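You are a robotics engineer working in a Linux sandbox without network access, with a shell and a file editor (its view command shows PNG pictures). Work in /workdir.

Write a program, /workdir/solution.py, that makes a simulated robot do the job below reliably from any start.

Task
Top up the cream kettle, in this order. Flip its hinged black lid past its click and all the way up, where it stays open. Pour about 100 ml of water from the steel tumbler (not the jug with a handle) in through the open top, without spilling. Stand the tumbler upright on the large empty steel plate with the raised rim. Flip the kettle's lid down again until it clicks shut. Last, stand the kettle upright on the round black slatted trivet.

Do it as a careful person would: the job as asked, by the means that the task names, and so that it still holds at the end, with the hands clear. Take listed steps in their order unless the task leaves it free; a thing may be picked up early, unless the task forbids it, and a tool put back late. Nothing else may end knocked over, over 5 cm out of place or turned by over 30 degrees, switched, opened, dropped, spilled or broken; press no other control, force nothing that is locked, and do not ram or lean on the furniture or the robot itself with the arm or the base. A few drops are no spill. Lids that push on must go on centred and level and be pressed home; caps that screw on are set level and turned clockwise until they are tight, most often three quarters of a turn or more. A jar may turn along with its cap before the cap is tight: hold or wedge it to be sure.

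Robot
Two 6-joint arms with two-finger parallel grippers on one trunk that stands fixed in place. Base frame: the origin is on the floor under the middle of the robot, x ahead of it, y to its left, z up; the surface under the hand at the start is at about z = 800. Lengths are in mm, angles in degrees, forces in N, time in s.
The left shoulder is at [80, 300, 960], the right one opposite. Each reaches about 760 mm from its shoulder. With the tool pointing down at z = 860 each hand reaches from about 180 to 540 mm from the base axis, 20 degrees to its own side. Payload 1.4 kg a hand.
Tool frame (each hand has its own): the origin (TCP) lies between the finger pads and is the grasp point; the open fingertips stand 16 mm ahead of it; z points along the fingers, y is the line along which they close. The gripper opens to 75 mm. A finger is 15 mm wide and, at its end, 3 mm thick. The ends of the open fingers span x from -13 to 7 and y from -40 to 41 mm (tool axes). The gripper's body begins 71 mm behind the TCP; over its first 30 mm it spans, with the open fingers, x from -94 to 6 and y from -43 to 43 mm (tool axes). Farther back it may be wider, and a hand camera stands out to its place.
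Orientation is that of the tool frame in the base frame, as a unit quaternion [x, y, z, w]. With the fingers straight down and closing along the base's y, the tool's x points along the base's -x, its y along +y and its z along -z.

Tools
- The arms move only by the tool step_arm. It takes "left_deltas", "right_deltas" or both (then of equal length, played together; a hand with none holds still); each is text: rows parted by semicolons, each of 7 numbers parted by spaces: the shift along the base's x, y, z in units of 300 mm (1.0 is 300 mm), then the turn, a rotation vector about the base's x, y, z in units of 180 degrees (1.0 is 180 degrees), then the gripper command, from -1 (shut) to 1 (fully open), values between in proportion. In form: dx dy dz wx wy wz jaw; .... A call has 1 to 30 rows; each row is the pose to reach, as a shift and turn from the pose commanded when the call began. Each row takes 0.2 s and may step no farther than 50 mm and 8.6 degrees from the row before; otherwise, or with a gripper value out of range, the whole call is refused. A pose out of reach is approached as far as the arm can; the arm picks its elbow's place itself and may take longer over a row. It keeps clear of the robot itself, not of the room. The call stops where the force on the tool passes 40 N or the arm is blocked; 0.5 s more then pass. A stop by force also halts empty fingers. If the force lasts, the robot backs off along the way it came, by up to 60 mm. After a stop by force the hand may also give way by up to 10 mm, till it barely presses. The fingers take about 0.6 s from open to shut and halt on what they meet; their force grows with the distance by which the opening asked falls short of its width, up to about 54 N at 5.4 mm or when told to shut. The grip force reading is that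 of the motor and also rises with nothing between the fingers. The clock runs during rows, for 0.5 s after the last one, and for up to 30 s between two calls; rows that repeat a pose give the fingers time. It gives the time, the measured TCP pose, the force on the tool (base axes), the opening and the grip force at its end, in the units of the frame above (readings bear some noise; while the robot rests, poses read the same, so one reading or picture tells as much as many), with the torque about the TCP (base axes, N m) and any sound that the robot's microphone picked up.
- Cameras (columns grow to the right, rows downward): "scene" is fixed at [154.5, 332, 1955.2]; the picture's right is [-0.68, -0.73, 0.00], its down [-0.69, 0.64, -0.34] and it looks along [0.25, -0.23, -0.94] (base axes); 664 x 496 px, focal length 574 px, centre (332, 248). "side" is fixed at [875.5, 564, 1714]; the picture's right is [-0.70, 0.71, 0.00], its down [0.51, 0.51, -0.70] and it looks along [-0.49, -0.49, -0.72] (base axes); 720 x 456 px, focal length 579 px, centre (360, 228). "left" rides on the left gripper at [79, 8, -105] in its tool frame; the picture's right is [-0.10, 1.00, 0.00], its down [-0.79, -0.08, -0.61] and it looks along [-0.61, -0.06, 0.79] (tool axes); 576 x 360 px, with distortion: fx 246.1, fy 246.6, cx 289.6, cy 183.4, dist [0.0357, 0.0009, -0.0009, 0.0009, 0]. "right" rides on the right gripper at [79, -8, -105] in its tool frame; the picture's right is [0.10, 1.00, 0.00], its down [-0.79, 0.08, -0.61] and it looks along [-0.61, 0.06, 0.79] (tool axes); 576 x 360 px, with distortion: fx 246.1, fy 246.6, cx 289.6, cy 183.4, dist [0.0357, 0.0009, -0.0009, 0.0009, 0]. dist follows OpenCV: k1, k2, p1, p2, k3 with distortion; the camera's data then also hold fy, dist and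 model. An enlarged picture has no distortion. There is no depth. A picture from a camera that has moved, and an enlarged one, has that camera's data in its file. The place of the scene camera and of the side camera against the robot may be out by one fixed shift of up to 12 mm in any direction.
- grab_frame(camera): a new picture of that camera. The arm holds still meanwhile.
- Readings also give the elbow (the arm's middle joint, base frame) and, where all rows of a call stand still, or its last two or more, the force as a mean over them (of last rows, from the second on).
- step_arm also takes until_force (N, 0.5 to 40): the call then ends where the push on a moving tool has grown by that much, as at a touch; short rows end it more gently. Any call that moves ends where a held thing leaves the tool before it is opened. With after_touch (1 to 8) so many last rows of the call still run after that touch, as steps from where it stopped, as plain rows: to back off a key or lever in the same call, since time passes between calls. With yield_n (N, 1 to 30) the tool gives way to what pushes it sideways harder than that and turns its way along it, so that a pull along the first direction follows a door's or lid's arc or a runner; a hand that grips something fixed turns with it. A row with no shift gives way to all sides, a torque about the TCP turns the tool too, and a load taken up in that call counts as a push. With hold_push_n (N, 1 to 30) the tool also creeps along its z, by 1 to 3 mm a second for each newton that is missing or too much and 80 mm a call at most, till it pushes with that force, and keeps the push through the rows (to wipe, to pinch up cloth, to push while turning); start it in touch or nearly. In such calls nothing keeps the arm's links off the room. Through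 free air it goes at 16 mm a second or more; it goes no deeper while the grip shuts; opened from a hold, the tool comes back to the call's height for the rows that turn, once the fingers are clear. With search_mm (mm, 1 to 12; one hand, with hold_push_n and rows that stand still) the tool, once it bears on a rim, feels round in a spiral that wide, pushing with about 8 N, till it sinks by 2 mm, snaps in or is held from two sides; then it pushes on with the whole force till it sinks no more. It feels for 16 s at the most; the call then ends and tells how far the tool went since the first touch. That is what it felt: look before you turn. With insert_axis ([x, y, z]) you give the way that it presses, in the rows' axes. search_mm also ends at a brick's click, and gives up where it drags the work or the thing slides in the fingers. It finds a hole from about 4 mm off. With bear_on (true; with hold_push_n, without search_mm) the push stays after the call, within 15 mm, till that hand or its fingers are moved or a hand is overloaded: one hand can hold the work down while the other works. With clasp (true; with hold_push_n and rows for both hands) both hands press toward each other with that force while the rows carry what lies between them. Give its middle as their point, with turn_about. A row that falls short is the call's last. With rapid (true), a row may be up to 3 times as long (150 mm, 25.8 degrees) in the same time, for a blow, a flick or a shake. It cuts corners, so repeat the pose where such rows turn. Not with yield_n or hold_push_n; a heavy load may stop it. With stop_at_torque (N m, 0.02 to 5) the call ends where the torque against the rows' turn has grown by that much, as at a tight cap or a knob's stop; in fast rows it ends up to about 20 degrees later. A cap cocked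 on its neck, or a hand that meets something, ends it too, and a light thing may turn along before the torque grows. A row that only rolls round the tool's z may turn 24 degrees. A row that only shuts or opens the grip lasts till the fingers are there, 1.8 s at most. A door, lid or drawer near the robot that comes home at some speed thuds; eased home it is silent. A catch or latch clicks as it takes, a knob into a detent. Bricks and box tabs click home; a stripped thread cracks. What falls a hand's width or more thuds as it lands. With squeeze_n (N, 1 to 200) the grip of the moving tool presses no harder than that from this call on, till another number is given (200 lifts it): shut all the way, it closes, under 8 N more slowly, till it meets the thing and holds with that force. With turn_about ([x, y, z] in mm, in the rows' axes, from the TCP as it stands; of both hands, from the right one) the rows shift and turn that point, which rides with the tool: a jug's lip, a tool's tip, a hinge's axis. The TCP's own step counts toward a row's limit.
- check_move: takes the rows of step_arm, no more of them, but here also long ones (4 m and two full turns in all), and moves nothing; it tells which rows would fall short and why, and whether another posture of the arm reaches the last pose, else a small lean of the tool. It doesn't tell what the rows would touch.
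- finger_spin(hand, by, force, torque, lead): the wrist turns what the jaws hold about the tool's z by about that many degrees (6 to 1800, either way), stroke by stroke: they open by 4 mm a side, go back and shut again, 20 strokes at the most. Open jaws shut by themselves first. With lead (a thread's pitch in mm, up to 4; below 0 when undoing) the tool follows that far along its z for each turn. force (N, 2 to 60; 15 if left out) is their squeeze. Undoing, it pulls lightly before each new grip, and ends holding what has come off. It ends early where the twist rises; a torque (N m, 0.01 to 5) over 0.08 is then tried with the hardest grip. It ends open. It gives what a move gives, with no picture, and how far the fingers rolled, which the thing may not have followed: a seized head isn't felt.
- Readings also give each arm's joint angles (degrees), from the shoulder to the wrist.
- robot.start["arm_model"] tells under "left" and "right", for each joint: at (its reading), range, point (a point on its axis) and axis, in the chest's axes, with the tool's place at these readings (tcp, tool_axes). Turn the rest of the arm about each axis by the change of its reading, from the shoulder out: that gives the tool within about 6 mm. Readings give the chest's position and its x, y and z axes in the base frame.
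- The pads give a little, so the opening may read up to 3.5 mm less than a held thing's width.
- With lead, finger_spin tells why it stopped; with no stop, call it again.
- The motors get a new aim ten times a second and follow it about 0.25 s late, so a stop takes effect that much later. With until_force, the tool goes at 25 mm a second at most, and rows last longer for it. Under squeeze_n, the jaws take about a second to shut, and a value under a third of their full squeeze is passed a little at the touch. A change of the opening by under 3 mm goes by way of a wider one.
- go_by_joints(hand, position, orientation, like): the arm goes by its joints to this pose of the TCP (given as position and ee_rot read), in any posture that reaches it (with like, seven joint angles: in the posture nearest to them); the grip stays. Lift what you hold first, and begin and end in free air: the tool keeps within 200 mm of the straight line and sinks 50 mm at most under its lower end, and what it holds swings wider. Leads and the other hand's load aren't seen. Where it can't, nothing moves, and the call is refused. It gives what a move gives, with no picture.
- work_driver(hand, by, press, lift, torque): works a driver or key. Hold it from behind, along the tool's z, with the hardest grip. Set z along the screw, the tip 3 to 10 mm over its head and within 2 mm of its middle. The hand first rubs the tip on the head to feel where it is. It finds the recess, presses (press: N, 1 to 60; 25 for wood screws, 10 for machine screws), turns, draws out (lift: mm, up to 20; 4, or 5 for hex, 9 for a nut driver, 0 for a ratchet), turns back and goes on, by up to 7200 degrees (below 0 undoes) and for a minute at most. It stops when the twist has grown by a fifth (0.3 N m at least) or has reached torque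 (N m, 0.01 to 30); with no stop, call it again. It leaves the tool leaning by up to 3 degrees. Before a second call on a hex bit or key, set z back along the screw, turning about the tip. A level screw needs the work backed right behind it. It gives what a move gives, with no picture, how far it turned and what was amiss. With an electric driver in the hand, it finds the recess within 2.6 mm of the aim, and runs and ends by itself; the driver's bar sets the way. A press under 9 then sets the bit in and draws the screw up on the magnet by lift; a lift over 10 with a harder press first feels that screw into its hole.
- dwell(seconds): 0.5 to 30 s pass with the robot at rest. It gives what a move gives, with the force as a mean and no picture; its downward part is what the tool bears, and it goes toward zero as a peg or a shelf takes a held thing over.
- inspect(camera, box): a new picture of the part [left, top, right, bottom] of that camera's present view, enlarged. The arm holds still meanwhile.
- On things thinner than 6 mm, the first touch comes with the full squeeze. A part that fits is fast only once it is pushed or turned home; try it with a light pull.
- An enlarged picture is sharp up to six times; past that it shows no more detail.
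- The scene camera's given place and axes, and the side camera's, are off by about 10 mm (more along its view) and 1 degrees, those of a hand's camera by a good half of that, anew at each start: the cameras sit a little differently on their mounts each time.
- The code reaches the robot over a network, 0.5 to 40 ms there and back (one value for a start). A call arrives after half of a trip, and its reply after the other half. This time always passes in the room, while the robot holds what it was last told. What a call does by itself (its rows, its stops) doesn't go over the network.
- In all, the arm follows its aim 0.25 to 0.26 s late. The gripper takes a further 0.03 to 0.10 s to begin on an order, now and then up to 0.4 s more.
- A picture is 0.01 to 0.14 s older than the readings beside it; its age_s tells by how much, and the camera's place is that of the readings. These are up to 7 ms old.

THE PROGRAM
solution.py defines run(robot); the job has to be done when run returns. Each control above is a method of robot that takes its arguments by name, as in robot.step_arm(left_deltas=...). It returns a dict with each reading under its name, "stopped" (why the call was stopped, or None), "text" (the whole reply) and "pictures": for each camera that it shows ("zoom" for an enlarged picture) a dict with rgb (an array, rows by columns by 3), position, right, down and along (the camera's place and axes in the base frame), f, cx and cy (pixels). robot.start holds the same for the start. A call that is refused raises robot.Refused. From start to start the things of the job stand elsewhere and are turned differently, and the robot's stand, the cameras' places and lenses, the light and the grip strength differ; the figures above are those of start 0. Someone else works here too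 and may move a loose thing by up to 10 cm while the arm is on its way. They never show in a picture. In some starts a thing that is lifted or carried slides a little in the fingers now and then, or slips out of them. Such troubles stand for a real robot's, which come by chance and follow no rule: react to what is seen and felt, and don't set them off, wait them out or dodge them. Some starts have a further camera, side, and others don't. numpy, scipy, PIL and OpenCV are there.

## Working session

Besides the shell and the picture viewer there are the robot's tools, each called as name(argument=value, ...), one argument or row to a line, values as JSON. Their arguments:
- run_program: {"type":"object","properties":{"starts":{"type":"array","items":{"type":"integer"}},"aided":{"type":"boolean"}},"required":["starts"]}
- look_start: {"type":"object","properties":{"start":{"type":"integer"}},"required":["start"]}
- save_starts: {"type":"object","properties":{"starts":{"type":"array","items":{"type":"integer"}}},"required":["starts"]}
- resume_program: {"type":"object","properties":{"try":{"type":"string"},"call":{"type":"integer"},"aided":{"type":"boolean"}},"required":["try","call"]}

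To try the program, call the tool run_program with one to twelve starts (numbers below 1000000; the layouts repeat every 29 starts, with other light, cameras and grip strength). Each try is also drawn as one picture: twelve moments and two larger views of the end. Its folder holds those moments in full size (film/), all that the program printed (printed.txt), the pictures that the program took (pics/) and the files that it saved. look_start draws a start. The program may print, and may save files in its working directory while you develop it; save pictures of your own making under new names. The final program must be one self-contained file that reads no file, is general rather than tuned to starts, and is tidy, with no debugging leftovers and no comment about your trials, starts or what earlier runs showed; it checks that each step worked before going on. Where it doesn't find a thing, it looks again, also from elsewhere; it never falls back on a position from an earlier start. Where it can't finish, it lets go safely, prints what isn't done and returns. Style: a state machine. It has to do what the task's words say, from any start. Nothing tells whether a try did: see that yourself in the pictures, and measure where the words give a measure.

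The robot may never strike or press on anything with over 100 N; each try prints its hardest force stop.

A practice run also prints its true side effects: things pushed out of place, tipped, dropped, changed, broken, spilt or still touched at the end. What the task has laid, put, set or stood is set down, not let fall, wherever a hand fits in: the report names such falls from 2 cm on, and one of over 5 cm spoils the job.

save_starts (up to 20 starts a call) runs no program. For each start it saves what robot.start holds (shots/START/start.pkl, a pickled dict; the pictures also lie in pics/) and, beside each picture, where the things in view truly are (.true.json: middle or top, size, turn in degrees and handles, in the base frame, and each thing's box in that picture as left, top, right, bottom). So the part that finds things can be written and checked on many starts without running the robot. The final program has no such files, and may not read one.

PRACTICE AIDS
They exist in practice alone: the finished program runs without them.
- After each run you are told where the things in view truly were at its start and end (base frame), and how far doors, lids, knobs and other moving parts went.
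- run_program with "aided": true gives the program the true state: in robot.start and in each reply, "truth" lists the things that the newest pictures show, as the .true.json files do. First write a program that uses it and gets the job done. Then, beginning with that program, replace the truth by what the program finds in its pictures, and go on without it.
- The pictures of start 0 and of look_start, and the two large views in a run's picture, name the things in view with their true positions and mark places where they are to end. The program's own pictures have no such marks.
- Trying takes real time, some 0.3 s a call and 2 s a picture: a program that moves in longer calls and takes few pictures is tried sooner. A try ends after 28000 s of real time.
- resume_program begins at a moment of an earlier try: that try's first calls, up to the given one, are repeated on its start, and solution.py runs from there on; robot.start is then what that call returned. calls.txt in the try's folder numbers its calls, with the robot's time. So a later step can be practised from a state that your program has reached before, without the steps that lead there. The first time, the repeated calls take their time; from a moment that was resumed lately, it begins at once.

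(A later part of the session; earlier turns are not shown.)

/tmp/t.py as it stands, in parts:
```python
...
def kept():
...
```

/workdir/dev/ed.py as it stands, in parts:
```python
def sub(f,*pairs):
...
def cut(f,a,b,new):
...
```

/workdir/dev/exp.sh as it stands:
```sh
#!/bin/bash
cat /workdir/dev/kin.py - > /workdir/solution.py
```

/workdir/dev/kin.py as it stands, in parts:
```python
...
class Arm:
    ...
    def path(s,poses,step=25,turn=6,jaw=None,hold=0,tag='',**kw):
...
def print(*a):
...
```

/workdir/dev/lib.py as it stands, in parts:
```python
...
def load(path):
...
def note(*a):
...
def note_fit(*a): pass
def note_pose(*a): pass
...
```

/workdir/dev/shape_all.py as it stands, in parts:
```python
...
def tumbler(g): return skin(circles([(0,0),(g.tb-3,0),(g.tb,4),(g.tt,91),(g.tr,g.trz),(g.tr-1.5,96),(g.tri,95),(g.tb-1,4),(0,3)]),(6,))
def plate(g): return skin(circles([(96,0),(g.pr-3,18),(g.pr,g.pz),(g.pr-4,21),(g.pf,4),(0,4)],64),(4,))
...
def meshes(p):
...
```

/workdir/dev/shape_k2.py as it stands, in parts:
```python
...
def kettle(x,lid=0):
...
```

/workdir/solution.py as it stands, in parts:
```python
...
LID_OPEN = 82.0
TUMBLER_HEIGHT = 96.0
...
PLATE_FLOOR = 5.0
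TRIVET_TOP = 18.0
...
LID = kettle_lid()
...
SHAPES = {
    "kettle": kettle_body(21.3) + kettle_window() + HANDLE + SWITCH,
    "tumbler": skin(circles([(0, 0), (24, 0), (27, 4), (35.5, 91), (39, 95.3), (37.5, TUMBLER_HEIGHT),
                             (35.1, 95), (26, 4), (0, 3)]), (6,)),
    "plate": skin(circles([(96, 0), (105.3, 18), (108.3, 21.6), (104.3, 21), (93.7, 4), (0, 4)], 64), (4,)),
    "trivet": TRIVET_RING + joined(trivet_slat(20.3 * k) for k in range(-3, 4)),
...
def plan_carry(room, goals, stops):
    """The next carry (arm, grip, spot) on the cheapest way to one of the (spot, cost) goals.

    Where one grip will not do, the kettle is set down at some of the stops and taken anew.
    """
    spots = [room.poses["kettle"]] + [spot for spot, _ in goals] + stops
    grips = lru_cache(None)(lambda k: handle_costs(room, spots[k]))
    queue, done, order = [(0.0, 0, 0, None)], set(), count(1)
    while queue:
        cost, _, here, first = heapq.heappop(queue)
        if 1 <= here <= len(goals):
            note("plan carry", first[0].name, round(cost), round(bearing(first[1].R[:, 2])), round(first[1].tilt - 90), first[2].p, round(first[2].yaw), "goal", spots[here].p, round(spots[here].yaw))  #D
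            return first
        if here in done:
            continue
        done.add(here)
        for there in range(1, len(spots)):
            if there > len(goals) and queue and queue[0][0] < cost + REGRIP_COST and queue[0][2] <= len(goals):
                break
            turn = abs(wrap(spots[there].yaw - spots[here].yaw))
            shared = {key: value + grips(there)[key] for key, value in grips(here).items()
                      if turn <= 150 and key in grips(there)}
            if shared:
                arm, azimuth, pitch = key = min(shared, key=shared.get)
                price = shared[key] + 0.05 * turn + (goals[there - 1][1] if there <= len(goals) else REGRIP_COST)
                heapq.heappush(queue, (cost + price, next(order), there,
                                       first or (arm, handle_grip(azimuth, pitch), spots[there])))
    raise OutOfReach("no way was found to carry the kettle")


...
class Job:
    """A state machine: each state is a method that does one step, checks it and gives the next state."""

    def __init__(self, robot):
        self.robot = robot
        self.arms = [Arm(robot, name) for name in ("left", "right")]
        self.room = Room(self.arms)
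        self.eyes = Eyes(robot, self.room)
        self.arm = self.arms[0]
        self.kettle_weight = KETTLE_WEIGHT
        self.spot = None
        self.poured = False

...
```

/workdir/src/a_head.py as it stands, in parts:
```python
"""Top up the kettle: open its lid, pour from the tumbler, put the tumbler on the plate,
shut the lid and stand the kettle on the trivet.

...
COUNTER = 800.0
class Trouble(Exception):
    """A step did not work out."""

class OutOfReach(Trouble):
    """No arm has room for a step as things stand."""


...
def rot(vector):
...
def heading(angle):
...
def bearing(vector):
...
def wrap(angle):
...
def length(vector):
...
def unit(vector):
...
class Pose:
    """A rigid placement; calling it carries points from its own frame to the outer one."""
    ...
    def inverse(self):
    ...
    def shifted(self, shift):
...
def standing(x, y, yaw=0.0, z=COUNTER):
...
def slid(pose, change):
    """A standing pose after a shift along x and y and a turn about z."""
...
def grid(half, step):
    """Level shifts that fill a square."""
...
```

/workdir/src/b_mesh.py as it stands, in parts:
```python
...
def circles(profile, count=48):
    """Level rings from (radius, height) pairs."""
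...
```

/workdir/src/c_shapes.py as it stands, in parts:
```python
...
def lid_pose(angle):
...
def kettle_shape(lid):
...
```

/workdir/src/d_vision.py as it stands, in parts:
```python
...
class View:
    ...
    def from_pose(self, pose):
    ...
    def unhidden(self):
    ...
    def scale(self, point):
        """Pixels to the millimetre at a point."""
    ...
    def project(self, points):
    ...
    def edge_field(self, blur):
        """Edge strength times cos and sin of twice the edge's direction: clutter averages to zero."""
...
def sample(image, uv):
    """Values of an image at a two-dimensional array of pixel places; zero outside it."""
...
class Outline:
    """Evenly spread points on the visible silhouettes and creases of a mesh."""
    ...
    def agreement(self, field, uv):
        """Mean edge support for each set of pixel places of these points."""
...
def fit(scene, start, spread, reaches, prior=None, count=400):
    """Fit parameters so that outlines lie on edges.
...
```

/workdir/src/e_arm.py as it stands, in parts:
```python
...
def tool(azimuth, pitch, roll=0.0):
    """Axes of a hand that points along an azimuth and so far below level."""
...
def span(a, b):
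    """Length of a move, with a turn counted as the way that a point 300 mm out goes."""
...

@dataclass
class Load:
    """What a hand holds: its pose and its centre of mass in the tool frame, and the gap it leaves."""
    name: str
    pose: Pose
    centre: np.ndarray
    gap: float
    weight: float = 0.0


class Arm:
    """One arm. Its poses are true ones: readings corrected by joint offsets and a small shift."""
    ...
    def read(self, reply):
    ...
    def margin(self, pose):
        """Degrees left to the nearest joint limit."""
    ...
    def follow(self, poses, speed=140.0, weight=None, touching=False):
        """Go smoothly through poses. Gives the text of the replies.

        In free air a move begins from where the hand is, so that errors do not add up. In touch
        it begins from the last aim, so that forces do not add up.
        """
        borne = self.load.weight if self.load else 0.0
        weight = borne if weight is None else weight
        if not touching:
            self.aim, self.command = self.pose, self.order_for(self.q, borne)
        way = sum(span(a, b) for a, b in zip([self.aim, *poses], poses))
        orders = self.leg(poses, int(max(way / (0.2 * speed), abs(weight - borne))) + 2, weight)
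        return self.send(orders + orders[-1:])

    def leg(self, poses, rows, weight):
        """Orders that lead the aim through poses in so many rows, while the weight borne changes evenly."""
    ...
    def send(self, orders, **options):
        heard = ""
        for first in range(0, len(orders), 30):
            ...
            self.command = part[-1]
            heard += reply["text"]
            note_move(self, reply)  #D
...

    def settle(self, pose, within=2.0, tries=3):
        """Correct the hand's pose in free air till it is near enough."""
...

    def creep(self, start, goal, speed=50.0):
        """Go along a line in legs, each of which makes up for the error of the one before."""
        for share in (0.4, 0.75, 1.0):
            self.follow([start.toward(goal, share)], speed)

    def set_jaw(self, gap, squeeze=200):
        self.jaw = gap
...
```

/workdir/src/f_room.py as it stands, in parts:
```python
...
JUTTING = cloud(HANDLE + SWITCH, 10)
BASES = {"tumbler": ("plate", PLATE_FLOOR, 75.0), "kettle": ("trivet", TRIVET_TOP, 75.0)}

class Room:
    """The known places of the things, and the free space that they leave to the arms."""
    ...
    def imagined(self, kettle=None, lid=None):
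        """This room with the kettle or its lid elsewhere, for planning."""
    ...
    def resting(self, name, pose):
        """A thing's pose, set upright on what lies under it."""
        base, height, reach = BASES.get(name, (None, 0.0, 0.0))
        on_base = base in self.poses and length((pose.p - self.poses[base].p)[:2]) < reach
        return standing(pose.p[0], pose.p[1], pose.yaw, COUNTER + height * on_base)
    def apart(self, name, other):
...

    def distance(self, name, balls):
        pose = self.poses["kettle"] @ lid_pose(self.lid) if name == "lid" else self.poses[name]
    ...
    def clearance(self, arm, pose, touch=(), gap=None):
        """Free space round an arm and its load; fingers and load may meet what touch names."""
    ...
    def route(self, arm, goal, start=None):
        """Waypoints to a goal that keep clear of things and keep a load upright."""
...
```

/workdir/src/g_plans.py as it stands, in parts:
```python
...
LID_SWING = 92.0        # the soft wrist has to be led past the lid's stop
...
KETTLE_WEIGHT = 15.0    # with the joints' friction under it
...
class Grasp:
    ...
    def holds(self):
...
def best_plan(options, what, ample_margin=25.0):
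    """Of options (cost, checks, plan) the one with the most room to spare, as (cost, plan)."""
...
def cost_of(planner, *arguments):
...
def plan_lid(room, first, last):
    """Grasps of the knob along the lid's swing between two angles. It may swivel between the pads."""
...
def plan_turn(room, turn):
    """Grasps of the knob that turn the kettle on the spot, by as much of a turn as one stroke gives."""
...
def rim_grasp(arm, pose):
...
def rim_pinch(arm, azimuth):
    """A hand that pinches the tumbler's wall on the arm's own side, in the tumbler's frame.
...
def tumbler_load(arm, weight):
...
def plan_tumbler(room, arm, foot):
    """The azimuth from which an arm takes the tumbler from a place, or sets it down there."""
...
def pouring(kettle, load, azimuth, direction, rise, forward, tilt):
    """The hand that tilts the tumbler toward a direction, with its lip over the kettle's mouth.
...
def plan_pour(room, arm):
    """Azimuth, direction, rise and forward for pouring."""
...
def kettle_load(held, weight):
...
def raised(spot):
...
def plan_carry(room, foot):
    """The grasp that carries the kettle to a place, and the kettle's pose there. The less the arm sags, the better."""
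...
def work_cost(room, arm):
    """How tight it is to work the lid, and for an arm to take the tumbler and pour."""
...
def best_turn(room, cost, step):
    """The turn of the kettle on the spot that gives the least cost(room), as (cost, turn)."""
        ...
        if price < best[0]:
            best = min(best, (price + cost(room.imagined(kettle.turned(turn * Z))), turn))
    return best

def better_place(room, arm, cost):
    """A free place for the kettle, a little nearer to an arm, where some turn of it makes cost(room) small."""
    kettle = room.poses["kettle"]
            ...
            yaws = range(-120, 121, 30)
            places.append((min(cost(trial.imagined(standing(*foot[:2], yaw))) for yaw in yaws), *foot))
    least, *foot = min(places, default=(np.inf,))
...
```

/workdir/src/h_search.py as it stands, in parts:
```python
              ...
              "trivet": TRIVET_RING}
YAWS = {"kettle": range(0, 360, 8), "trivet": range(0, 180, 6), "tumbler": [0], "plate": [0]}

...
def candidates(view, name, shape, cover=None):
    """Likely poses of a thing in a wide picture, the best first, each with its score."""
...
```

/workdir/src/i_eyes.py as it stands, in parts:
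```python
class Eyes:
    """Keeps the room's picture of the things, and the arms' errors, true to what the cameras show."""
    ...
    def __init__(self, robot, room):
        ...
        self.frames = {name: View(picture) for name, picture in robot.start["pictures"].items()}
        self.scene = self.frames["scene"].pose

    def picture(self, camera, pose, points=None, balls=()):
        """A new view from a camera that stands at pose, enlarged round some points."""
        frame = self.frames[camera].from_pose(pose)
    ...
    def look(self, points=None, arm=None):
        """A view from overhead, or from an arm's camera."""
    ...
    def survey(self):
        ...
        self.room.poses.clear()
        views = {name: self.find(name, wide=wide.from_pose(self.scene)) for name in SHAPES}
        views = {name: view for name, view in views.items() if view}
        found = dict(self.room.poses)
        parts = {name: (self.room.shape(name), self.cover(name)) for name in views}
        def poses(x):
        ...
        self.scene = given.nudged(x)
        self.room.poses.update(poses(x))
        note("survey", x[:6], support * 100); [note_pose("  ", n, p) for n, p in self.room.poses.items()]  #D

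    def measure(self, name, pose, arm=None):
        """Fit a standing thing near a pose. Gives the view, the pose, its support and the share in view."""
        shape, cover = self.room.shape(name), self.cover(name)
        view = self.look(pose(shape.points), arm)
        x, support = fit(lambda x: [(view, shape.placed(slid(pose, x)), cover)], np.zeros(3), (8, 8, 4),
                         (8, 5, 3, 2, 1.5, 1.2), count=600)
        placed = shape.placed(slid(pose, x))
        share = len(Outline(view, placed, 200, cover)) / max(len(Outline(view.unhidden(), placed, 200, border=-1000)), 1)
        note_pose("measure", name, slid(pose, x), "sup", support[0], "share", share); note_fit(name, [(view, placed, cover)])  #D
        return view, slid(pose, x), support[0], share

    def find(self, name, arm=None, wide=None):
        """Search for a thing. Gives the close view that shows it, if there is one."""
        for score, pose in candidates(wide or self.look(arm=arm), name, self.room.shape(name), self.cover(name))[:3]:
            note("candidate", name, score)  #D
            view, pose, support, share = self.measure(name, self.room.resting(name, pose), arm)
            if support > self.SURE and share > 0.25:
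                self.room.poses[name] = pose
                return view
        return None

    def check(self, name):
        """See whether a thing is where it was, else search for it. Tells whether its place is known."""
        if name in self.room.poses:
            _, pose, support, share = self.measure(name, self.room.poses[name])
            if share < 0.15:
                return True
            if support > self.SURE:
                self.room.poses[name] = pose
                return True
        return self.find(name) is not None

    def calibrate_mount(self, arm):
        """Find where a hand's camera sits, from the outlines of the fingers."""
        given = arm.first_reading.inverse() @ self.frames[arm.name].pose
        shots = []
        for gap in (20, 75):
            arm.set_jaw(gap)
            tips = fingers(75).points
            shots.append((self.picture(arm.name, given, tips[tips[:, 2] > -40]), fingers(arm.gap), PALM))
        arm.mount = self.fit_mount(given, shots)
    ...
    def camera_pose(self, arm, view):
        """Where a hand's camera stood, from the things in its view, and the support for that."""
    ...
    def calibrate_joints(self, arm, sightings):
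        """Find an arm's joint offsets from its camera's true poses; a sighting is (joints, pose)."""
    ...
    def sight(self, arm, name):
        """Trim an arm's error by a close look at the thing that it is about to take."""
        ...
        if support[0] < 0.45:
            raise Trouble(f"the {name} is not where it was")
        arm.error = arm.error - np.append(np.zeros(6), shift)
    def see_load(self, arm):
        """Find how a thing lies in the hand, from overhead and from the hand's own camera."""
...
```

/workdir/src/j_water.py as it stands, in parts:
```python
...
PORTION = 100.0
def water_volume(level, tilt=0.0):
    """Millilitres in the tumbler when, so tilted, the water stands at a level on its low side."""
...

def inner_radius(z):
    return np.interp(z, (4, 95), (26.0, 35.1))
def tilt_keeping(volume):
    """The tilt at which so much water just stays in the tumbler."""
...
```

```bash
cd /workdir && python3 - <<'E'
import sys; sys.path.insert(0,'dev')
from ed import *
sub('i_eyes.py','''        self.scene = self.frames["scene"].pose

''','''        self.scene = self.frames["scene"].pose
        self.usual = dict.fromkeys(SHAPES, 0.0)     # the support that each thing had when first found

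''','''        self.room.poses.update(poses(x))
''','''        self.room.poses.update(poses(x))
        self.usual.update(zip(views, support[1:]))
''','''class Eyes:''','''@dataclass
class Finding:
    """A thing's pose (and lid angle) in a view, the share of its outline in view, and of that the share on edges."""
    view: View
    pose: Pose
    lid: float
    share: float
    support: float


class Eyes:''','''        views = {name: self.find(name, wide=wide.from_pose(self.scene)) for name in SHAPES}
        views = {name: view for name, view in views.items() if view}
''','''        findings = {name: self.find(name, wide=wide.from_pose(self.scene)) for name in SHAPES}
        views = {name: finding.view for name, finding in findings.items() if finding}
''')
cut('i_eyes.py','    def measure(self','    def calibrate_mount','''    def measure(self, name, pose, arm=None):
        """Fit a standing thing near a pose."""
        shape, cover, lid = self.room.shape(name), self.cover(name), self.room.lid
        view = self.look(pose(KETTLE_BOUNDS if name == "kettle" else shape.points), arm)
        pose, support = fit_standing(view, shape, pose, cover)
        if name == "kettle":
            if support < 0.78:
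                ways = [(pose.turned(yaw * Z), lid) for yaw in range(0, 360, 5) for lid in (0.0, LID_OPEN)]
                pose, lid = ways[likeliest(view, [kettle_shape(lid).placed(pose) for pose, lid in ways], cover, 2.5)]
                pose, support = fit_standing(view, kettle_shape(lid), pose, cover)
            lid = lid_angle(view, pose, cover)
            shape = kettle_shape(lid)
            pose, support = fit_standing(view, shape, pose, cover)
        placed = shape.placed(pose)
        share = len(Outline(view, placed, 200, cover)) / max(len(Outline(view.unhidden(), placed, 200, border=-1000)), 1)
        note_pose("measure", name, pose, "lid", lid, "sup", support, "share", share); note_fit(name, [(view, placed, cover)])  #D
        return Finding(view, pose, lid, share, support)

    def accept(self, name, finding):
        self.room.poses[name], self.room.lid = finding.pose, finding.lid
        return finding

    def convincing(self, name, finding, share_of_usual=0.75):
        return finding.support > max(self.SURE, share_of_usual * self.usual[name])

    def find(self, name, arm=None, wide=None):
        """Search for a thing all over a view."""
        for score, pose in candidates(wide or self.look(arm=arm), name, self.room.shape(name), self.cover(name))[:3]:
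            note("candidate", name, score)  #D
            finding = self.measure(name, self.room.resting(name, pose), arm)
            if self.convincing(name, finding) and finding.share > 0.25:
                return self.accept(name, finding)
        return None

    def check(self, name):
        """See whether a thing is where it was, else search for it. Tells whether its place is known."""
        if name not in self.room.poses:
            return bool(self.find(name))
        here = self.measure(name, self.room.poses[name])
        if here.share < 0.4:
            return self.convincing(name, here) or bool(self.find(name)) or self.room.bears(name)
        if self.convincing(name, here, 0.9):
            return bool(self.accept(name, here))
        return bool(self.find(name) or here.support > self.SURE and self.accept(name, here))

    def confirm(self, name):
        """Make sure, as far as it shows from overhead, that a thing has not been moved."""
        pose = self.room.poses[name]
        here = self.measure(name, pose)
        turned = name == "kettle" and abs(wrap(here.pose.yaw - pose.yaw)) > 5
        if here.share > 0.3 and (turned or length(here.pose.p - pose.p) > 6 or not self.convincing(name, here, 0.65)):
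            raise Moved(f"the {name} has been moved")

    def water(self):
        """Millilitres in the standing tumbler, or None if the water's edge does not show clearly."""
        pose = self.room.poses["tumbler"]
        level, clearness = water_level(self.look(pose(SHAPES["tumbler"].points)), pose)
        note("water", level, clearness, water_volume(level))  #D
        return water_volume(level) if clearness > 0.88 else None

''')
sub('i_eyes.py','raise Trouble(f"the {name} is not where it was")','raise Moved(f"the {name} is not where it was")')
sub('a_head.py','''class OutOfReach''','''class Moved(Trouble):
    """A thing is no longer where it was seen."""


class OutOfReach''')
open('/workdir/src/h_search.py','a').write('''def likeliest(view, meshes, cover, slack):
    """The index of the mesh whose outline lies best on the edges, give or take so many mm."""
    field = view.edge_field(slack * view.scale(meshes[0].points.mean(0)))
    lines = [Outline(view, mesh, 500, cover) for mesh in meshes]
    return int(np.argmax([line.agreement(field, line.uv[None])[0] if len(line) > 20 else -1 for line in lines]))


def fit_standing(view, shape, pose, cover):
    """The pose, near the one given, in which a standing shape lies on the edges, and its support."""
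    line, shifts = Outline(view, shape.placed(pose), 400, cover), grid(21, 1.5)
    if len(line) > 20:
        scores = line.agreement(view.edge_field(view.scale(pose.p)), view.project(line.points + shifts[:, None]))
        pose = pose.shifted(shifts[np.argmax(scores - 0.002 * length(shifts))])
    x, support = fit(lambda x: [(view, shape.placed(slid(pose, x)), cover)], np.zeros(3), (8, 8, 4),
                     (6, 4, 3, 2, 1.5, 1.2), count=600)
    return slid(pose, x), support[0]


def lid_angle(view, kettle, cover):
    cover = cover + SHAPES["kettle"].placed(kettle)
    angles = np.arange(0.0, LID_OPEN + 1, 2)
    angle = angles[likeliest(view, [LID.placed(kettle @ lid_pose(angle)) for angle in angles], cover, 1.2)]
    return fit(lambda x: [(view, LID.placed(kettle @ lid_pose(x[0])), cover)], [angle], [2], (2, 1.5, 1))[0][0]


''')
sub('h_search.py','YAWS = {','KETTLE_BOUNDS = circles([(125, 20), (125, 185), (70, 300)], 12).reshape(-1, 3)\nYAWS = {')
open('/workdir/src/j_water.py','a').write('''def water_level(view, tumbler):
    """The level at which the pale water most clearly ends at the wall, and how clearly (1 at most)."""
    levels = np.arange(8, 90, 0.5)
    rings = tumbler(circles(np.c_[inner_radius(levels), levels], 180))
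    to_rim = (tumbler.p[2] + TUMBLER_HEIGHT - rings[..., 2:]) / (view.pose.p[2] - rings[..., 2:])
    shown = length((rings + to_rim * (view.pose.p - rings) - tumbler.p)[..., :2]) < 34
    uv = view.project(rings)
    outward = (sample(view.slope, uv)[..., 2::3] * unit(uv - uv.mean(1, keepdims=True))).sum(2)
    clearness = (np.tanh(-outward / view.grain) * shown).sum(1) / np.maximum(shown.sum(1), 30)
    clearness = ndimage.gaussian_filter1d(clearness, 1.0)
    note("levels", [(float(levels[i]), round(float(clearness[i]), 2)) for i in np.argsort(-clearness) if clearness[i] == clearness[max(i - 5, 0):i + 6].max()][:4])  #D
    return levels[clearness.argmax()], clearness.max()


''')
E
cat > src/k_job.py <<'E'
# ---------------------------------------------------------------- the job

class Job:
    """A state machine: each state is a method that does one step, checks it and gives the next state.

    After each step the hands are parked, and assess looks at how things stand and picks the next one.
    """

    MOST_TROUBLES = 10
    MOST_STATES = 90

    def __init__(self, robot):
        self.robot = robot
        self.arms = [Arm(robot, name) for name in ("left", "right")]
        self.room = Room(self.arms)
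        self.eyes = Eyes(robot, self.room)
        self.grasp = None       # the grasp under way
        self.turn = 0.0         # by how much the kettle is to be turned
        self.detour = None      # where the kettle is to stand for pouring, if it stands out of reach
        self.spot = None        # the pose in which the kettle is to be set down
        self.water = None       # millilitres in the tumbler before pouring
        self.pours = 0
        self.surveyed = self.calibrated = self.poured = self.latched = False

    def run(self):
        state, troubles = self.survey, 0
        for _ in range(self.MOST_STATES):
            note("=====", state.__name__)  #D
            try:
                state = state()
            except (Trouble, self.robot.Refused) as trouble:
                print(f"{state.__name__}: {trouble}")
                note("TROUBLE", trouble)  #D
                troubles += 1
                state = self.recover
            if state is None:
                return
            if troubles > self.MOST_TROUBLES:
                break
        self.give_up()

    # ---- moves that the states share

    @property
    def pourer(self):
        return min(self.arms, key=lambda arm: length(self.room.poses["plate"].p - arm.base))

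    def travel(self, arm, goal, speed=180.0):
        arm.follow(self.room.route(arm, goal), speed)

    def park(self):
        for arm in self.arms:
            if span(arm.pose, arm.park) > 60:
                self.travel(arm, arm.park)
            arm.error = arm.offsets

    def lookouts(self, arm, point):
        """Take an arm to each of some poses from which its camera sees a point."""
        for aside, pitch, roll in ((-30, 46, 45), (0, 62, 0), (22, 50, -45)):
            azimuth = bearing(point - arm.base) + aside * arm.side
            pose = Pose(point - 240 * heading(azimuth) + 260 * Z, tool(azimuth, pitch, roll * arm.side))
            if arm.margin(pose) > 3 and self.room.clearance(arm, pose) > 25:
                self.travel(arm, pose)
                yield pose

    def locate(self, name):
        """Find a thing from overhead, or failing that with the hands' cameras."""
        if self.eyes.check(name):
            return
        for arm in self.arms:
            middle = np.array([540.0, 150.0 * arm.side, COUNTER + 110])
            found = any(self.eyes.find(name) or self.eyes.find(name, arm) for _ in self.lookouts(arm, middle))
            self.park()
            if found:
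                return
        raise Trouble(f"the {name} is not found standing anywhere")

    def take(self, grasp, squeeze=200):
        """Bring the open fingers round a thing, after a close look at it, and shut them."""
        arm = grasp.arm
        note("plan", best_plan.kept[0], arm.name, round(best_plan.kept[1]), "margin", round(min(c.margin() for c in best_plan.kept[2])), "clear", round(min(c.clearance() for c in best_plan.kept[2])))  #D
        arm.jaw = 75.0
        self.travel(arm, grasp.near)
        self.eyes.confirm(grasp.name)
        self.eyes.sight(arm, grasp.name)
        arm.jaw = grasp.gap
        arm.follow([grasp.near], 50)
        self.grasp = grasp
        arm.creep(grasp.near, grasp.pose)
        arm.settle(grasp.pose, 3.0, 1)
        note_pose("at", grasp.name, self.room.poses[grasp.name])  #D
        if length(arm.pose.p - grasp.pose.p) > 8:
            raise Trouble(f"the fingers did not get round the {grasp.name}")
        arm.set_jaw(0, squeeze)
        note_pose("gripped", grasp.name, self.room.poses[grasp.name])  #D
        self.check_hold()

    def check_hold(self):
        if not self.grasp.holds():
            raise Trouble(f"the {self.grasp.name} is not between the fingers")

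    def let_go(self, like=None):
        """Ease off, open the fingers, and draw back the way that a grasp comes in."""
        grasp, arm = like or self.grasp, self.grasp.arm
        arm.load = None
        arm.relax()
        arm.set_jaw(grasp.gap)
        self.grasp = None
        arm.creep(arm.pose, arm.pose @ grasp.pose.inverse() @ grasp.near, (0.4, 1.0), 70)
        note_pose("let go", grasp.name, self.room.poses[grasp.name])  #D

    def set_down_tumbler(self, place):
        """Stand the tumbler on the plate, or back in its own place."""
        arm = self.grasp.arm
        foot = self.room.resting("tumbler", self.room.poses[place]).p
        _, azimuth = plan_tumbler(self.room, arm, foot)
        spot = Pose(foot, rot(azimuth * Z))

        def above(height):
            return spot.shifted(height * Z) @ arm.load.pose.inverse()

        self.travel(arm, above(45), 130)
        self.check_hold()
        if place == "plate":
            self.eyes.confirm("plate")
        self.eyes.see_load(arm)
        arm.creep(above(45), above(4), (0.6, 1.0), 40)
        for depth in range(6, 50, 9):
            height = arm.pose.p[2]
            arm.follow([above(-depth)], 25, weight=0.0, touching=True)
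            if height - arm.pose.p[2] < 3 and arm.pose.p[2] - arm.aim.p[2] > 8:
                break
        note_pose("set down", "tumbler", arm.pose @ arm.load.pose)  #D
        self.room.poses["tumbler"] = self.room.resting("tumbler", arm.pose @ arm.load.pose)
        self.let_go()

    def toward_carry(self, foot):
        """The state that comes next in bringing the kettle to a place."""
        cost, self.turn = best_turn(self.room, lambda room: cost_of(plan_carry, room, foot), 6)
        note("carry cost", cost, "turn", self.turn)  #D
        if cost == np.inf:
            raise OutOfReach("no way was found to carry the kettle")
        return self.turn_kettle if self.turn else self.take_kettle

    def toward_pour(self):
        """The state that comes next in getting ready to pour."""
        room, arm = self.room, self.pourer
        if room.lid > 10:
            if work_cost(room, arm) == np.inf:
                return self.shut_lid
            return self.take_tumbler if room.lid > LID_OPEN - 4 else self.open_lid
        if self.detour is None:
            cost, self.turn = best_turn(room, lambda trial: work_cost(trial, arm), 12)
            other_cost, place = better_place(room, arm) if cost > 80 else (np.inf, None)
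            note("work cost", cost, "turn", self.turn, other_cost, place)  #D
            if min(cost, other_cost) == np.inf:
                raise OutOfReach("no way was found to pour into the kettle")
            if cost <= other_cost + 70:
                return self.turn_kettle if self.turn else self.open_lid
            self.detour = place
        return self.toward_carry(self.detour)

    def kettle_goal(self):
        return self.room.poses["trivet"](TRIVET_TOP * Z) if self.detour is None else self.detour

    def undone(self):
        """The parts of the job that are still to do."""
        steps = {"pour the water into the kettle": self.poured,
                 "stand the tumbler on the plate": self.room.bears("plate", 45),
                 "shut the lid": self.latched and self.room.lid < 10,
                 "stand the kettle on the trivet": self.room.bears("trivet", 18)}
        return [step for step, done in steps.items() if not done]

    # ---- states

    def survey(self):
        for arm in self.arms:
            if arm.mount is None:
                arm.follow([Pose((*arm.pose.p[:2], max(arm.pose.p[2], COUNTER + 195)), arm.pose.R), arm.park], 180)
        for arm in self.arms:
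            self.eyes.calibrate_mount(arm)
        self.eyes.survey()
        for name in SHAPES.keys() - self.room.poses.keys():
            self.locate(name)
        self.surveyed = True
        return self.calibrate

    def calibrate(self):
        for arm in self.arms:
            sightings = []
            for _ in self.lookouts(arm, self.room.poses["kettle"].p):
                pose, support = self.eyes.camera_pose(arm, self.eyes.look(arm=arm))
                if support > self.eyes.SURE:
                    sightings.append((arm.q, pose))
            self.park()
            self.eyes.confirm("kettle")
            if not sightings:
                raise Trouble(f"the {arm.name} hand's camera does not show the things clearly")
            self.eyes.calibrate_joints(arm, sightings)
        self.calibrated = True
        return self.assess

    def assess(self):
        self.park()
        for name in SHAPES:
            self.locate(name)
        if not self.calibrated:
            return self.calibrate
        if not self.poured:
            return self.toward_pour()
        if not self.room.bears("plate", 45):
            return self.take_tumbler
        if not self.latched or self.room.lid > 10:
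            return self.shut_lid
        return self.toward_carry(self.kettle_goal()) if self.undone() else self.finish

    def turn_kettle(self):
        _, way = plan_turn(self.room, self.turn)
        self.take(way[0])
        arm = way[0].arm
        arm.follow([grasp.pose for grasp in way[1:]], 130)
        self.room.poses["kettle"] = self.room.resting("kettle", arm.pose @ way[0].pose.inverse() @ self.room.poses["kettle"])
        self.let_go()
        return self.assess

    def open_lid(self):
        _, way = plan_lid(self.room, self.room.lid if self.room.lid > 4 else 0.0, LID_SWING)
        self.take(way[0], squeeze=12)
        self.room.lid, self.latched = LID_OPEN, False
        way[0].arm.follow([grasp.pose for grasp in way[1:]], 85)
        note_pose("swung", "kettle", self.room.poses["kettle"])  #D
        self.let_go(way[-1])
        return self.assess

    def take_tumbler(self):
        arm, foot = self.pourer, self.room.poses["tumbler"].p
        if not self.pours:
            self.water = self.eyes.water() or self.water
        if self.water is None:
            raise Trouble("the water in the tumbler does not show")
        _, azimuth = plan_tumbler(self.room, arm, foot)
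        self.take(rim_grasp(arm, rim_pinch(arm, azimuth).shifted(foot)))
        arm.load = tumbler_load(arm, 0.0)
        arm.follow([self.grasp.pose.shifted(45 * Z)], 45, weight=tumbler_weight(self.water - PORTION * self.poured))
        self.check_hold()
        self.eyes.see_load(arm)
        return self.place_tumbler if self.poured else self.pour

    def pour(self):
        arm = self.grasp.arm
        _, how = plan_pour(self.room, arm)
        note("pour", how, round(best_plan.kept[1]))  #D
        ready, last = tilt_keeping(self.water) - 10, tilt_keeping(self.water - PORTION) + 3 * self.pours

        def tilted(tilt):
            return pouring(self.room.poses["kettle"], arm.load, *how, tilt)

        self.travel(arm, tilted(ready - 6), 110)
        self.check_hold()
        self.eyes.confirm("kettle")
        self.eyes.see_load(arm)
        arm.follow([tilted(ready)], 60)
        self.pours, self.poured = self.pours + 1, True
        # A slow tilt would let the water creep down the tumbler's outside.
        arm.follow([tilted(tilt) for tilt in np.linspace(ready, last, 5)[1:]], 130, tumbler_weight(self.water - PORTION))
        arm.read(self.robot.dwell(seconds=2))
        note_pose("tilted", "tumbler", arm.pose @ arm.load.pose, ready, last)  #D
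        arm.follow([tilted(tilt) for tilt in np.linspace(last, ready - 6, 5)[1:]], 130)
        self.check_hold()
        return self.place_tumbler

    def place_tumbler(self):
        self.set_down_tumbler("plate")
        return self.check_pour

    def check_pour(self):
        self.park()
        self.locate("tumbler")
        left = self.eyes.water()
        self.poured = left is None or self.water - left > 0.75 * PORTION or self.pours > 2
        return self.assess

    def shut_lid(self):
        _, way = plan_lid(self.room, self.room.lid, 0.0)
        self.take(way[0], squeeze=12)
        arm, self.room.lid = way[0].arm, 0.0
        sounds = arm.follow([grasp.pose for grasp in way[1:]], 85)
        for depth in (10, 25, 45):
            sounds += arm.follow([way[-1].pose.shifted(-depth * Z)], 40, touching=True)
            if "click" in sounds:
                break
        note_pose("shut", "kettle", self.room.poses["kettle"], sounds)  #D
        self.latched = "click" in sounds or arm.pose.p[2] - way[-1].pose.p[2] < 2 and self.grasp.holds()
        self.let_go(way[-1])
        return self.assess

    def take_kettle(self):
        _, (grasp, self.spot) = plan_carry(self.room, self.kettle_goal())
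        self.take(grasp)
        self.eyes.check("kettle")
        grasp.arm.load = kettle_load(grasp.arm.pose.inverse() @ self.room.poses["kettle"], 0.0)
        return self.carry_kettle

    def carry_kettle(self):
        """The arm sags so far under the kettle that it cannot pause in the air, so each carry is one move."""
        arm, room = self.grasp.arm, self.room
        grip = arm.load.pose.inverse()
        for hop in range(3):
            if not self.eyes.check("trivet"):
                raise Trouble("the trivet does not show")
            miss = (self.kettle_goal() - room.poses["kettle"].p) * (1, 1, 0)
            note("miss", miss)  #D
            if length(miss) < (10 if self.detour is None else 20):
                break
            here = arm.pose @ arm.load.pose
            there = Pose((*(here.p + miss)[:2], self.kettle_goal()[2]), self.spot.R)
            if arm.margin(raised(there) @ grip) < 2:
                raise OutOfReach("the trivet is out of reach with this grip")
            arm.follow([arm.pose], weight=5.0)
            arm.send(arm.leg([raised(room.resting("kettle", here)) @ grip], 8, KETTLE_WEIGHT)
                     + arm.leg([raised(there) @ grip], min(int(length(miss) / 20) + 4, 11), KETTLE_WEIGHT)
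                     + arm.leg([there @ grip], 11, 3.0))
            room.poses["kettle"] = room.resting("kettle", Pose(self.kettle_goal(), (arm.pose @ arm.load.pose).R))
            note_pose("hop", "kettle", arm.pose @ arm.load.pose)  #D
            self.check_hold()
            if not self.eyes.check("kettle"):
                raise Trouble("the kettle does not show")
        arm.follow([arm.aim], weight=0.0, touching=True)
        self.detour = None
        self.let_go()
        return self.assess

    def recover(self):
        """After a trouble: go on with the tumbler if it is still held, else free the hand."""
        grasp = self.grasp
        if grasp and grasp.name == "tumbler" and grasp.arm.load and grasp.holds():
            for name in ("kettle", "plate"):
                self.eyes.check(name)
            if self.poured:
                return self.place_tumbler
            if self.room.lid > LID_OPEN - 10 and cost_of(plan_pour, self.room, grasp.arm) < 100:
                return self.pour
            self.set_down_tumbler("tumbler")
        elif grasp:
            self.let_go()
        return self.assess if self.surveyed else self.survey

    def finish(self):
        print("The kettle is topped up and stands on the trivet; the tumbler stands on the plate.")

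    def give_up(self):
        try:
            if self.grasp and self.grasp.name == "tumbler" and self.grasp.arm.load and self.grasp.holds():
                self.set_down_tumbler("tumbler")
            elif self.grasp:
                self.let_go()
            self.park()
        except (Trouble, self.robot.Refused) as trouble:
            print(f"give_up: {trouble}")
        print("Not done:", "; ".join(self.undone()))


def run(robot):
    Job(robot).run()
E
python3 - <<'E'
import sys; sys.path.insert(0,'/workdir/dev')
from ed import *
sub('f_room.py','''    def distance(self, name, balls):''','''    def bears(self, base, within=75.0):
        """Whether the plate or the trivet has its thing standing on it, so near to its middle."""
        return any(base == under and {name, base} <= self.poses.keys() and self.apart(name, base) < within
                   for name, (under, _) in BASES.items())

    def distance(self, name, balls):''','("plate", PLATE_FLOOR, 75.0), "kettle": ("trivet", TRIVET_TOP, 75.0)','("plate", PLATE_FLOOR), "kettle": ("trivet", TRIVET_TOP)',
'base, height, reach = BASES.get(name, (None, 0.0, 0.0))','base, height = BASES.get(name, (None, 0.0))','[:2]) < reach','[:2]) < 75')
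sub('g_plans.py','def better_place(room, arm, cost):','def better_place(room, arm):','where some turn of it makes cost(room) small.','where the work is least tight, as (cost, place).','min(cost(trial.imagined(standing(*foot[:2], yaw))) for','min(work_cost(trial.imagined(standing(*foot[:2], yaw)), arm) for',
"            best = min(best, (price + cost(room.imagined(kettle.turned(turn * Z))), turn))","            best = min(best, (price + cost(room.imagined(kettle.turned(turn * Z))), turn), key=lambda way: way[0])")
sub('e_arm.py','def creep(self, start, goal, speed=50.0):','def creep(self, start, goal, shares=(0.4, 0.75, 1.0), speed=50.0):','for share in (0.4, 0.75, 1.0):','for share in shares:',
'heard += reply["text"]','heard += str(reply.get("heard", ""))','Gives the text of the replies.','Gives the sounds heard.',
'''    def set_jaw(''','''    def relax(self):
        """From the next order on, stop pushing and pulling."""
        self.aim, self.command, self.lean = self.pose, self.reading, np.zeros(6)

    def set_jaw(''')
sub('j_water.py','''def inner_radius''','''def tumbler_weight(volume):
    return 0.8 + volume / 100


def inner_radius''')
E
cat > dev/lg <<'E'
#!/bin/bash
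# lg RUN [pattern]: the log without moves
for d in /workdir/runs/$1*; do echo "## $(basename $d)"; grep -vE "   mv " $d/log.txt | grep -E "${2:-.}" | sed -E 's/ +/ /g' | cut -c1-${3:-170}; grep -A30 Traceback $d/printed.txt | tail -6; done
E
chmod +x dev/lg; dev/build.sh
```

```text
1807 solution.py
```

run_program(
  starts=[24],
  aided=true,
)

```text
start 24: the program ran to its end; ended at 262 s after 154 calls; force stops 0; side effects: none; picture: runs/023_start24/film.png
truly, at the start (base frame, mm): kettle lid middle [521.0, 17.0, 999.0], turned to -0.0 degrees (shut 0.0, open 82.0); steel tumbler middle [542.0, 171.0, 848.0], turned -22.0 degrees; kettle middle [520.0, -11.0, 898.0], turned -90.0 degrees; rimmed steel plate middle [450.0, 414.0, 811.0], turned -87.0 degrees; trivet middle [480.0, -210.0, 809.0], turned -90.0 degrees; kitchen scale tare button middle [629.0, -270.0, 819.0], slid to -0.0 (shut 0.0, open 2.0); spoon middle [632.0, 345.0, 809.0], turned -88.0 degrees; kettle switch middle [423.0, -35.0, 822.0], turned to -0.0 degrees (shut 0.0, open 14.0); school tiffin box lid middle [685.0, 175.0, 852.0], turned -90.0 degrees; school tiffin box middle [685.0, 175.0, 828.0], turned -90.0 degrees; kitchen scale middle [715.0, -215.0, 809.0], turned -90.0 degrees; noodle saucepan middle [699.0, 432.0, 846.0], turned -87.0 degrees; fork middle [748.0, 315.0, 811.0], turned -90.0 degrees; masala cup middle [805.0, 375.0, 811.0], turned -90.0 degrees; checked dish cloth middle [714.0, -7.0, 802.0], its own corners [[610.0, 95.0, 804.0], [612.0, -111.0, 801.0], [819.0, -107.0, 801.0], [815.0, 95.0, 801.0]], 100% lying open
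truly, at the end (base frame, mm): kettle lid middle [490.0, -210.0, 1017.0], turned to -0.0 degrees (shut 0.0, open 82.0); steel tumbler middle [464.0, 418.0, 852.0], turned 22.0 degrees; kettle middle [503.0, -235.0, 916.0], turned -61.0 degrees; rimmed steel plate middle [450.0, 414.0, 811.0], turned -87.0 degrees; trivet middle [480.0, -210.0, 809.0], turned -90.0 degrees; kettle switch middle [429.0, -302.0, 840.0], turned to 0.0 degrees (shut 0.0, open 14.0)
truly, parts that move: kettle lid turns from 0 (shut) to 82 (open) degrees: -0 at the start, -0 to 82 on the way, -0 at the end; kitchen scale tare button slides from 0 (shut) to 2 (open) mm: -0 at the start, -0 to -0 on the way, -0 at the end; kettle switch turns from 0 (shut) to 14 (open) degrees: -0 at the start, -0 to -0 on the way, 0 at the end; blender speed dial turns from 0 (shut) to 120 (open) degrees: 0 at the start, 0 to 0 on the way, 0 at the end
The kettle is topped up and stands on the trivet; the tumbler stands on the plate.
```

```bash
cd /workdir; dev/lg 023 | grep -vE "measure (plate|trivet)|candidate"
```

```text
## 023_start24
[0 0s] ===== survey
[6 10s] mount [12.1 16.5 -8.2 0.4 0.1 -0.1] [94.6 97.2]
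[10 14s] mount [-10.8 -0.7 4.1 -0. -0.1 -0. ] [94.9 96.6]
[12 14s] measure kettle [525.5 18. 800. -90.2 0. ] lid 0.58 sup 0.66 share 1.0 TRUE [520. 19. 800. -90. 0. -0.]
[13 14s] measure tumbler [549. 170.6 800. -0.3 0. ] lid 0.58 sup 0.98 share 1.0 TRUE [542. 171. 800. -22. 0.]
[15 14s] survey [ -7.4 4.1 -23.1 0.3 0.9 -0.4] [88.7 83.1 96.4 90. 94.5]
[15 14s] kettle [520.7 19.5 800. -90.4 0. ] TRUE [520. 19. 800. -90. 0. -0.]
[15 14s] tumbler [542.8 170.5 800. 0.1 0. ] TRUE [542. 171. 800. -22. 0.]
[15 14s] plate [450.9 413.9 800. 0.1 0. ] TRUE [450. 414. 800. -87. 0.]
[15 14s] trivet [ 480.3 -210.5 800. 89.9 0. ] TRUE [ 480. -210. 800. -90. 0.]
[15 14s] ===== calibrate
[17 29s] camera left [ 1.1 1.1 -6. -1.8 2. 0.5] [66.8]
[19 33s] camera left [ 2. 2.7 1.6 -0.7 2.7 0.2] [69.3]
[21 37s] camera left [ 3.9 6. 2.6 -0.1 3.1 -0.4] [62.2]
[23 40s] measure kettle [520.8 19.3 800. -90.3 0. ] lid 0.26 sup 0.87 share 1.0 TRUE [520. 19. 800. -90. 0. -0.]
[23 40s] offsets left [ 1.3 1.1 -0.6 1.4 2.3 0. 0.9 0.2 0.2] rest [0.4 0.4 0.5 0.7 0.7 1. ]
[25 47s] camera right [-1.2 -1.6 -9.9 -0.7 5.9 -2.1] [65.3]
[27 51s] camera right [ 5.7 -3.3 1.6 -2.7 4.6 -1.8] [75.6]
[29 55s] camera right [ 2.2 -3.1 0. -3.2 4.4 -3.1] [48.7]
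[31 59s] measure kettle [520.8 19.3 800. -90.3 0. ] lid 0.38 sup 0.87 share 1.0 TRUE [520. 19. 800. -90. 0. -0.]
[31 59s] offsets right [-1. 3.3 -2.3 4.2 0.1 1.1 1.3 0.8 0.5] rest [0.4 0.2 0.2 2.6 1.4 2.8]
[31 59s] ===== assess
[32 59s] measure kettle [520.7 19.4 800. -90.3 0. ] lid 0.37 sup 0.86 share 1.0 TRUE [520. 19. 800. -90. 0. -0.]
[33 59s] measure tumbler [542.8 170.5 800. 0.7 0. ] lid 0.37 sup 0.99 share 1.0 TRUE [542. 171. 800. -22. 0.]
[35 59s] work cost 7.07 turn 0 inf None
[35 59s] ===== open_lid
[35 59s] plan swing the lid right 6 margin 20 clear 26
[37 66s] measure kettle [520.9 19.4 800. -90.4 0. ] lid 0.17 sup 0.86 share 0.58 TRUE [520. 19. 800. -90. 0. -0.]
[38 66s] sight right kettle [-2.1 2.2 -2.8] [74.9]
[42 73s] at kettle [520.7 19.4 800. -90.3 0. ] TRUE [520. 19. 800. -90. 0. -0.]
[43 76s] gripped kettle [520.7 19.4 800. -90.3 0. ] TRUE [520. 19.4 800. -90. 0. -0. ]
[45 84s] swung kettle [520.7 19.4 800. -90.3 0. ] TRUE [517.7 17. 798. -90. 1. 82. ]
[48 88s] let go kettle [520.7 19.4 800. -90.3 0. ] TRUE [519.3 19.4 800. -90. 0. 82. ]
[48 88s] ===== assess
[50 93s] measure kettle [519.8 19.8 800. -89.8 0. ] lid 82.44 sup 0.85 share 1.0 TRUE [519.3 19.4 800. -90. 0. 82. ]
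[51 93s] measure tumbler [542.8 170.5 800. 1.3 0. ] lid 82.44 sup 0.99 share 1.0 TRUE [542. 171. 800. -22. 0.]
[53 93s] ===== take_tumbler
[54 93s] levels [(64.0, 0.98), (29.0, 0.76), (89.5, 0.08), (8.0, -0.12)]
[54 93s] water 64.0 0.98 160.53
[54 93s] plan reach the tumbler's place left 0 margin 57 clear 50
[56 99s] measure tumbler [542.6 170.5 800. 1.8 0. ] lid 82.44 sup 0.99 share 0.62 TRUE [542. 171. 800. -22. 0.]
[57 99s] sight left tumbler [-0.3 1.5 -2.9] [73.8]
[61 105s] at tumbler [542.8 170.5 800. 1.3 0. ] TRUE [542. 171. 800. -22. 0.]
[62 106s] gripped tumbler [542.8 170.5 800. 1.3 0. ] TRUE [547. 171. 799. -19. 2.]
[65 108s] see_load tumbler [544.9 176.4 833.1 -13.8 2.2] [ 1.9 1.5 -1.3 1.6 -1.5 0.8 0.5 0.5 0.2] [97.1 75.3] TRUE [543. 175. 831. -18. 2.]
[65 108s] ===== pour
[65 108s] pour (np.float64(-41.35258215550616), np.float64(-146.35258215550616), 25, 5) 1
[67 117s] measure kettle [519.4 19.9 800. -89.6 0. ] lid 82.4 sup 0.84 share 0.53 TRUE [519.3 19.4 800. -90. 0. 81.9]
[69 117s] see_load tumbler [ 617. 89. 1076.3 -53.8 80.6] [-1.1 1.3 0.3 -2.2 -0.2 0.2 0.5 -0.9 0.6] [88.2 89.7] TRUE [ 576. 65. 1029. -55. 81.]
[72 124s] tilted tumbler [ 608.1 84.6 1060. -57.2 94.8] 86.0 96.0 TRUE [ 568. 58. 1007. -57. 96.]
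[73 126s] ===== place_tumbler
[77 131s] see_load tumbler [453.1 417.2 851.1 16.2 2.5] [ 3.3 -1.7 0.6 1.8 2.5 0.6 -0.5 1.8 0.3] [93.8 69. ] TRUE [457. 412. 851. 9. 1.]
[81 138s] set down tumbler [459.3 416.3 802.4 15.7 2.5] TRUE [460. 414. 801. 9. 5.]
[84 142s] let go tumbler [459.3 416.3 805. 15.7 0. ] TRUE [464. 418. 804. 22. 0.]
[84 142s] ===== check_pour
[86 145s] measure tumbler [465.1 417.8 805. 16. 0. ] lid 82.44 sup 0.94 share 1.0 TRUE [464. 418. 804. 22. 0.]
[87 145s] levels [(23.5, 0.95), (44.0, 0.5), (72.5, 0.28), (57.0, 0.15)]
[87 145s] water 23.5 0.95 46.32
[87 145s] ===== assess
[88 145s] measure kettle [519.8 20. 800. -89.8 0. ] lid 82.47 sup 0.86 share 1.0 TRUE [519.3 19.4 800. -90. 0. 81.9]
[89 145s] measure tumbler [465.1 417.8 805. 16.5 0. ] lid 82.47 sup 0.93 share 1.0 TRUE [464. 418. 804. 22. 0.]
[91 145s] ===== shut_lid
[91 145s] plan swing the lid right 2 margin 34 clear 26
[93 152s] measure kettle [519.8 19.9 800. -89.8 0. ] lid 82.49 sup 0.86 share 1.0 TRUE [519.3 19.4 800. -90. 0. 81.9]
[94 152s] sight right kettle [ 0.4 -3.8 0.1] [73.5]
[98 159s] at kettle [519.8 20. 800. -89.8 0. ] TRUE [519.3 19.4 800. -90. 0. 81.9]
[99 162s] gripped kettle [519.8 20. 800. -89.8 0. ] TRUE [519.3 19.4 800. -90. 0. 81.5]
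[101 170s] shut kettle [519.8 20. 800. -89.8 0. ] click TRUE [519. 18.4 800. -90. 0. -0. ]
[104 174s] let go kettle [519.8 20. 800. -89.8 0. ] TRUE [519. 18.4 800. -90. 0. -0. ]
[104 174s] ===== assess
[106 178s] measure kettle [520.2 18.7 800. -90.6 0. ] lid -0.05 sup 0.86 share 1.0 TRUE [519. 18.4 800. -90. 0. -0. ]
[107 178s] measure tumbler [465.1 417.8 805. 16.7 0. ] lid -0.05 sup 0.93 share 1.0 TRUE [464. 418. 804. 22. 0.]
[109 178s] carry cost 112.63 turn 60
[109 178s] ===== turn_kettle
[109 178s] plan turn the kettle left 0 margin 39 clear 21
[111 189s] measure kettle [520.7 17.9 800. -90.8 0. ] lid -0.49 sup 0.85 share 0.36 TRUE [519. 18.4 800. -90. 0. -0. ]
[112 189s] sight left kettle [ 1.1 0.8 -2.1] [79.1]
[116 196s] at kettle [520.2 18.7 800. -90.6 0. ] TRUE [519. 18.4 800. -90. 0. -0. ]
[117 197s] gripped kettle [520.2 18.7 800. -90.6 0. ] TRUE [519. 18.4 800. -90. 0. 0.3]
[121 205s] let go kettle [520.6 13.2 800. -32.3 0. ] TRUE [520.2 14.7 800. -33. 0. -0. ]
[121 205s] ===== assess
[123 209s] measure kettle [520.3 14.1 800. -33.1 0. ] lid 2.54 sup 0.86 share 1.0 TRUE [520.2 14.7 800. -33. 0. -0. ]
[124 209s] measure tumbler [465.1 417.8 805. 16.7 0. ] lid 2.54 sup 0.93 share 1.0 TRUE [464. 418. 804. 22. 0.]
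[126 209s] carry cost 87.66 turn 0
[126 209s] ===== take_kettle
[126 209s] plan carry the kettle right 88 margin 13 clear 20
[129 224s] measure kettle [520.2 14.4 800. -33.1 0. ] lid 3.64 sup 0.83 share 1.0 TRUE [520.2 14.7 800. -33. 0. -0. ]
[130 224s] sight right kettle [-2.6 -3.6 -9. ] [67.7]
[134 232s] at kettle [520.3 14.1 800. -33.1 0. ] TRUE [522.7 17.3 800. -28. 0. -0. ]
[135 233s] gripped kettle [520.3 14.1 800. -33.1 0. ] TRUE [523.4 17.3 800. -28. 0. -0. ]
[136 233s] measure kettle [523.6 16.7 800. -28.1 0. ] lid 0.9 sup 0.83 share 0.93 TRUE [523.4 17.3 800. -28. 0. -0. ]
[136 233s] ===== carry_kettle
[137 233s] miss [ -43.4 -227. 0. ]
[139 243s] hop kettle [ 485.4 -212.7 822.6 -61.9 0.5] TRUE [ 487.6 -208.3 818. -61. 0. -0. ]
[140 243s] measure kettle [ 488.1 -207.7 818. -61.4 0. ] lid 2.64 sup 0.84 share 0.98 TRUE [ 487.6 -208.3 818. -61. 0. -0. ]
[145 243s] miss [-7.9 -2.6 0. ]
[149 254s] let go kettle [ 488.1 -207.7 818. -61.4 0. ] TRUE [ 487.6 -208.3 818. -61. 0. -0. ]
[149 254s] ===== assess
[151 260s] measure kettle [ 488. -207.5 818. -61.3 0. ] lid 2.98 sup 0.86 share 1.0 TRUE [ 487.6 -208.3 818. -61. 0. -0. ]
[152 260s] measure tumbler [465.1 417.8 805. 16.6 0. ] lid 2.98 sup 0.92 share 1.0 TRUE [464. 418. 804. 22. 0.]
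[154 260s] ===== finish
[154 260s] END cpu 57.6
```

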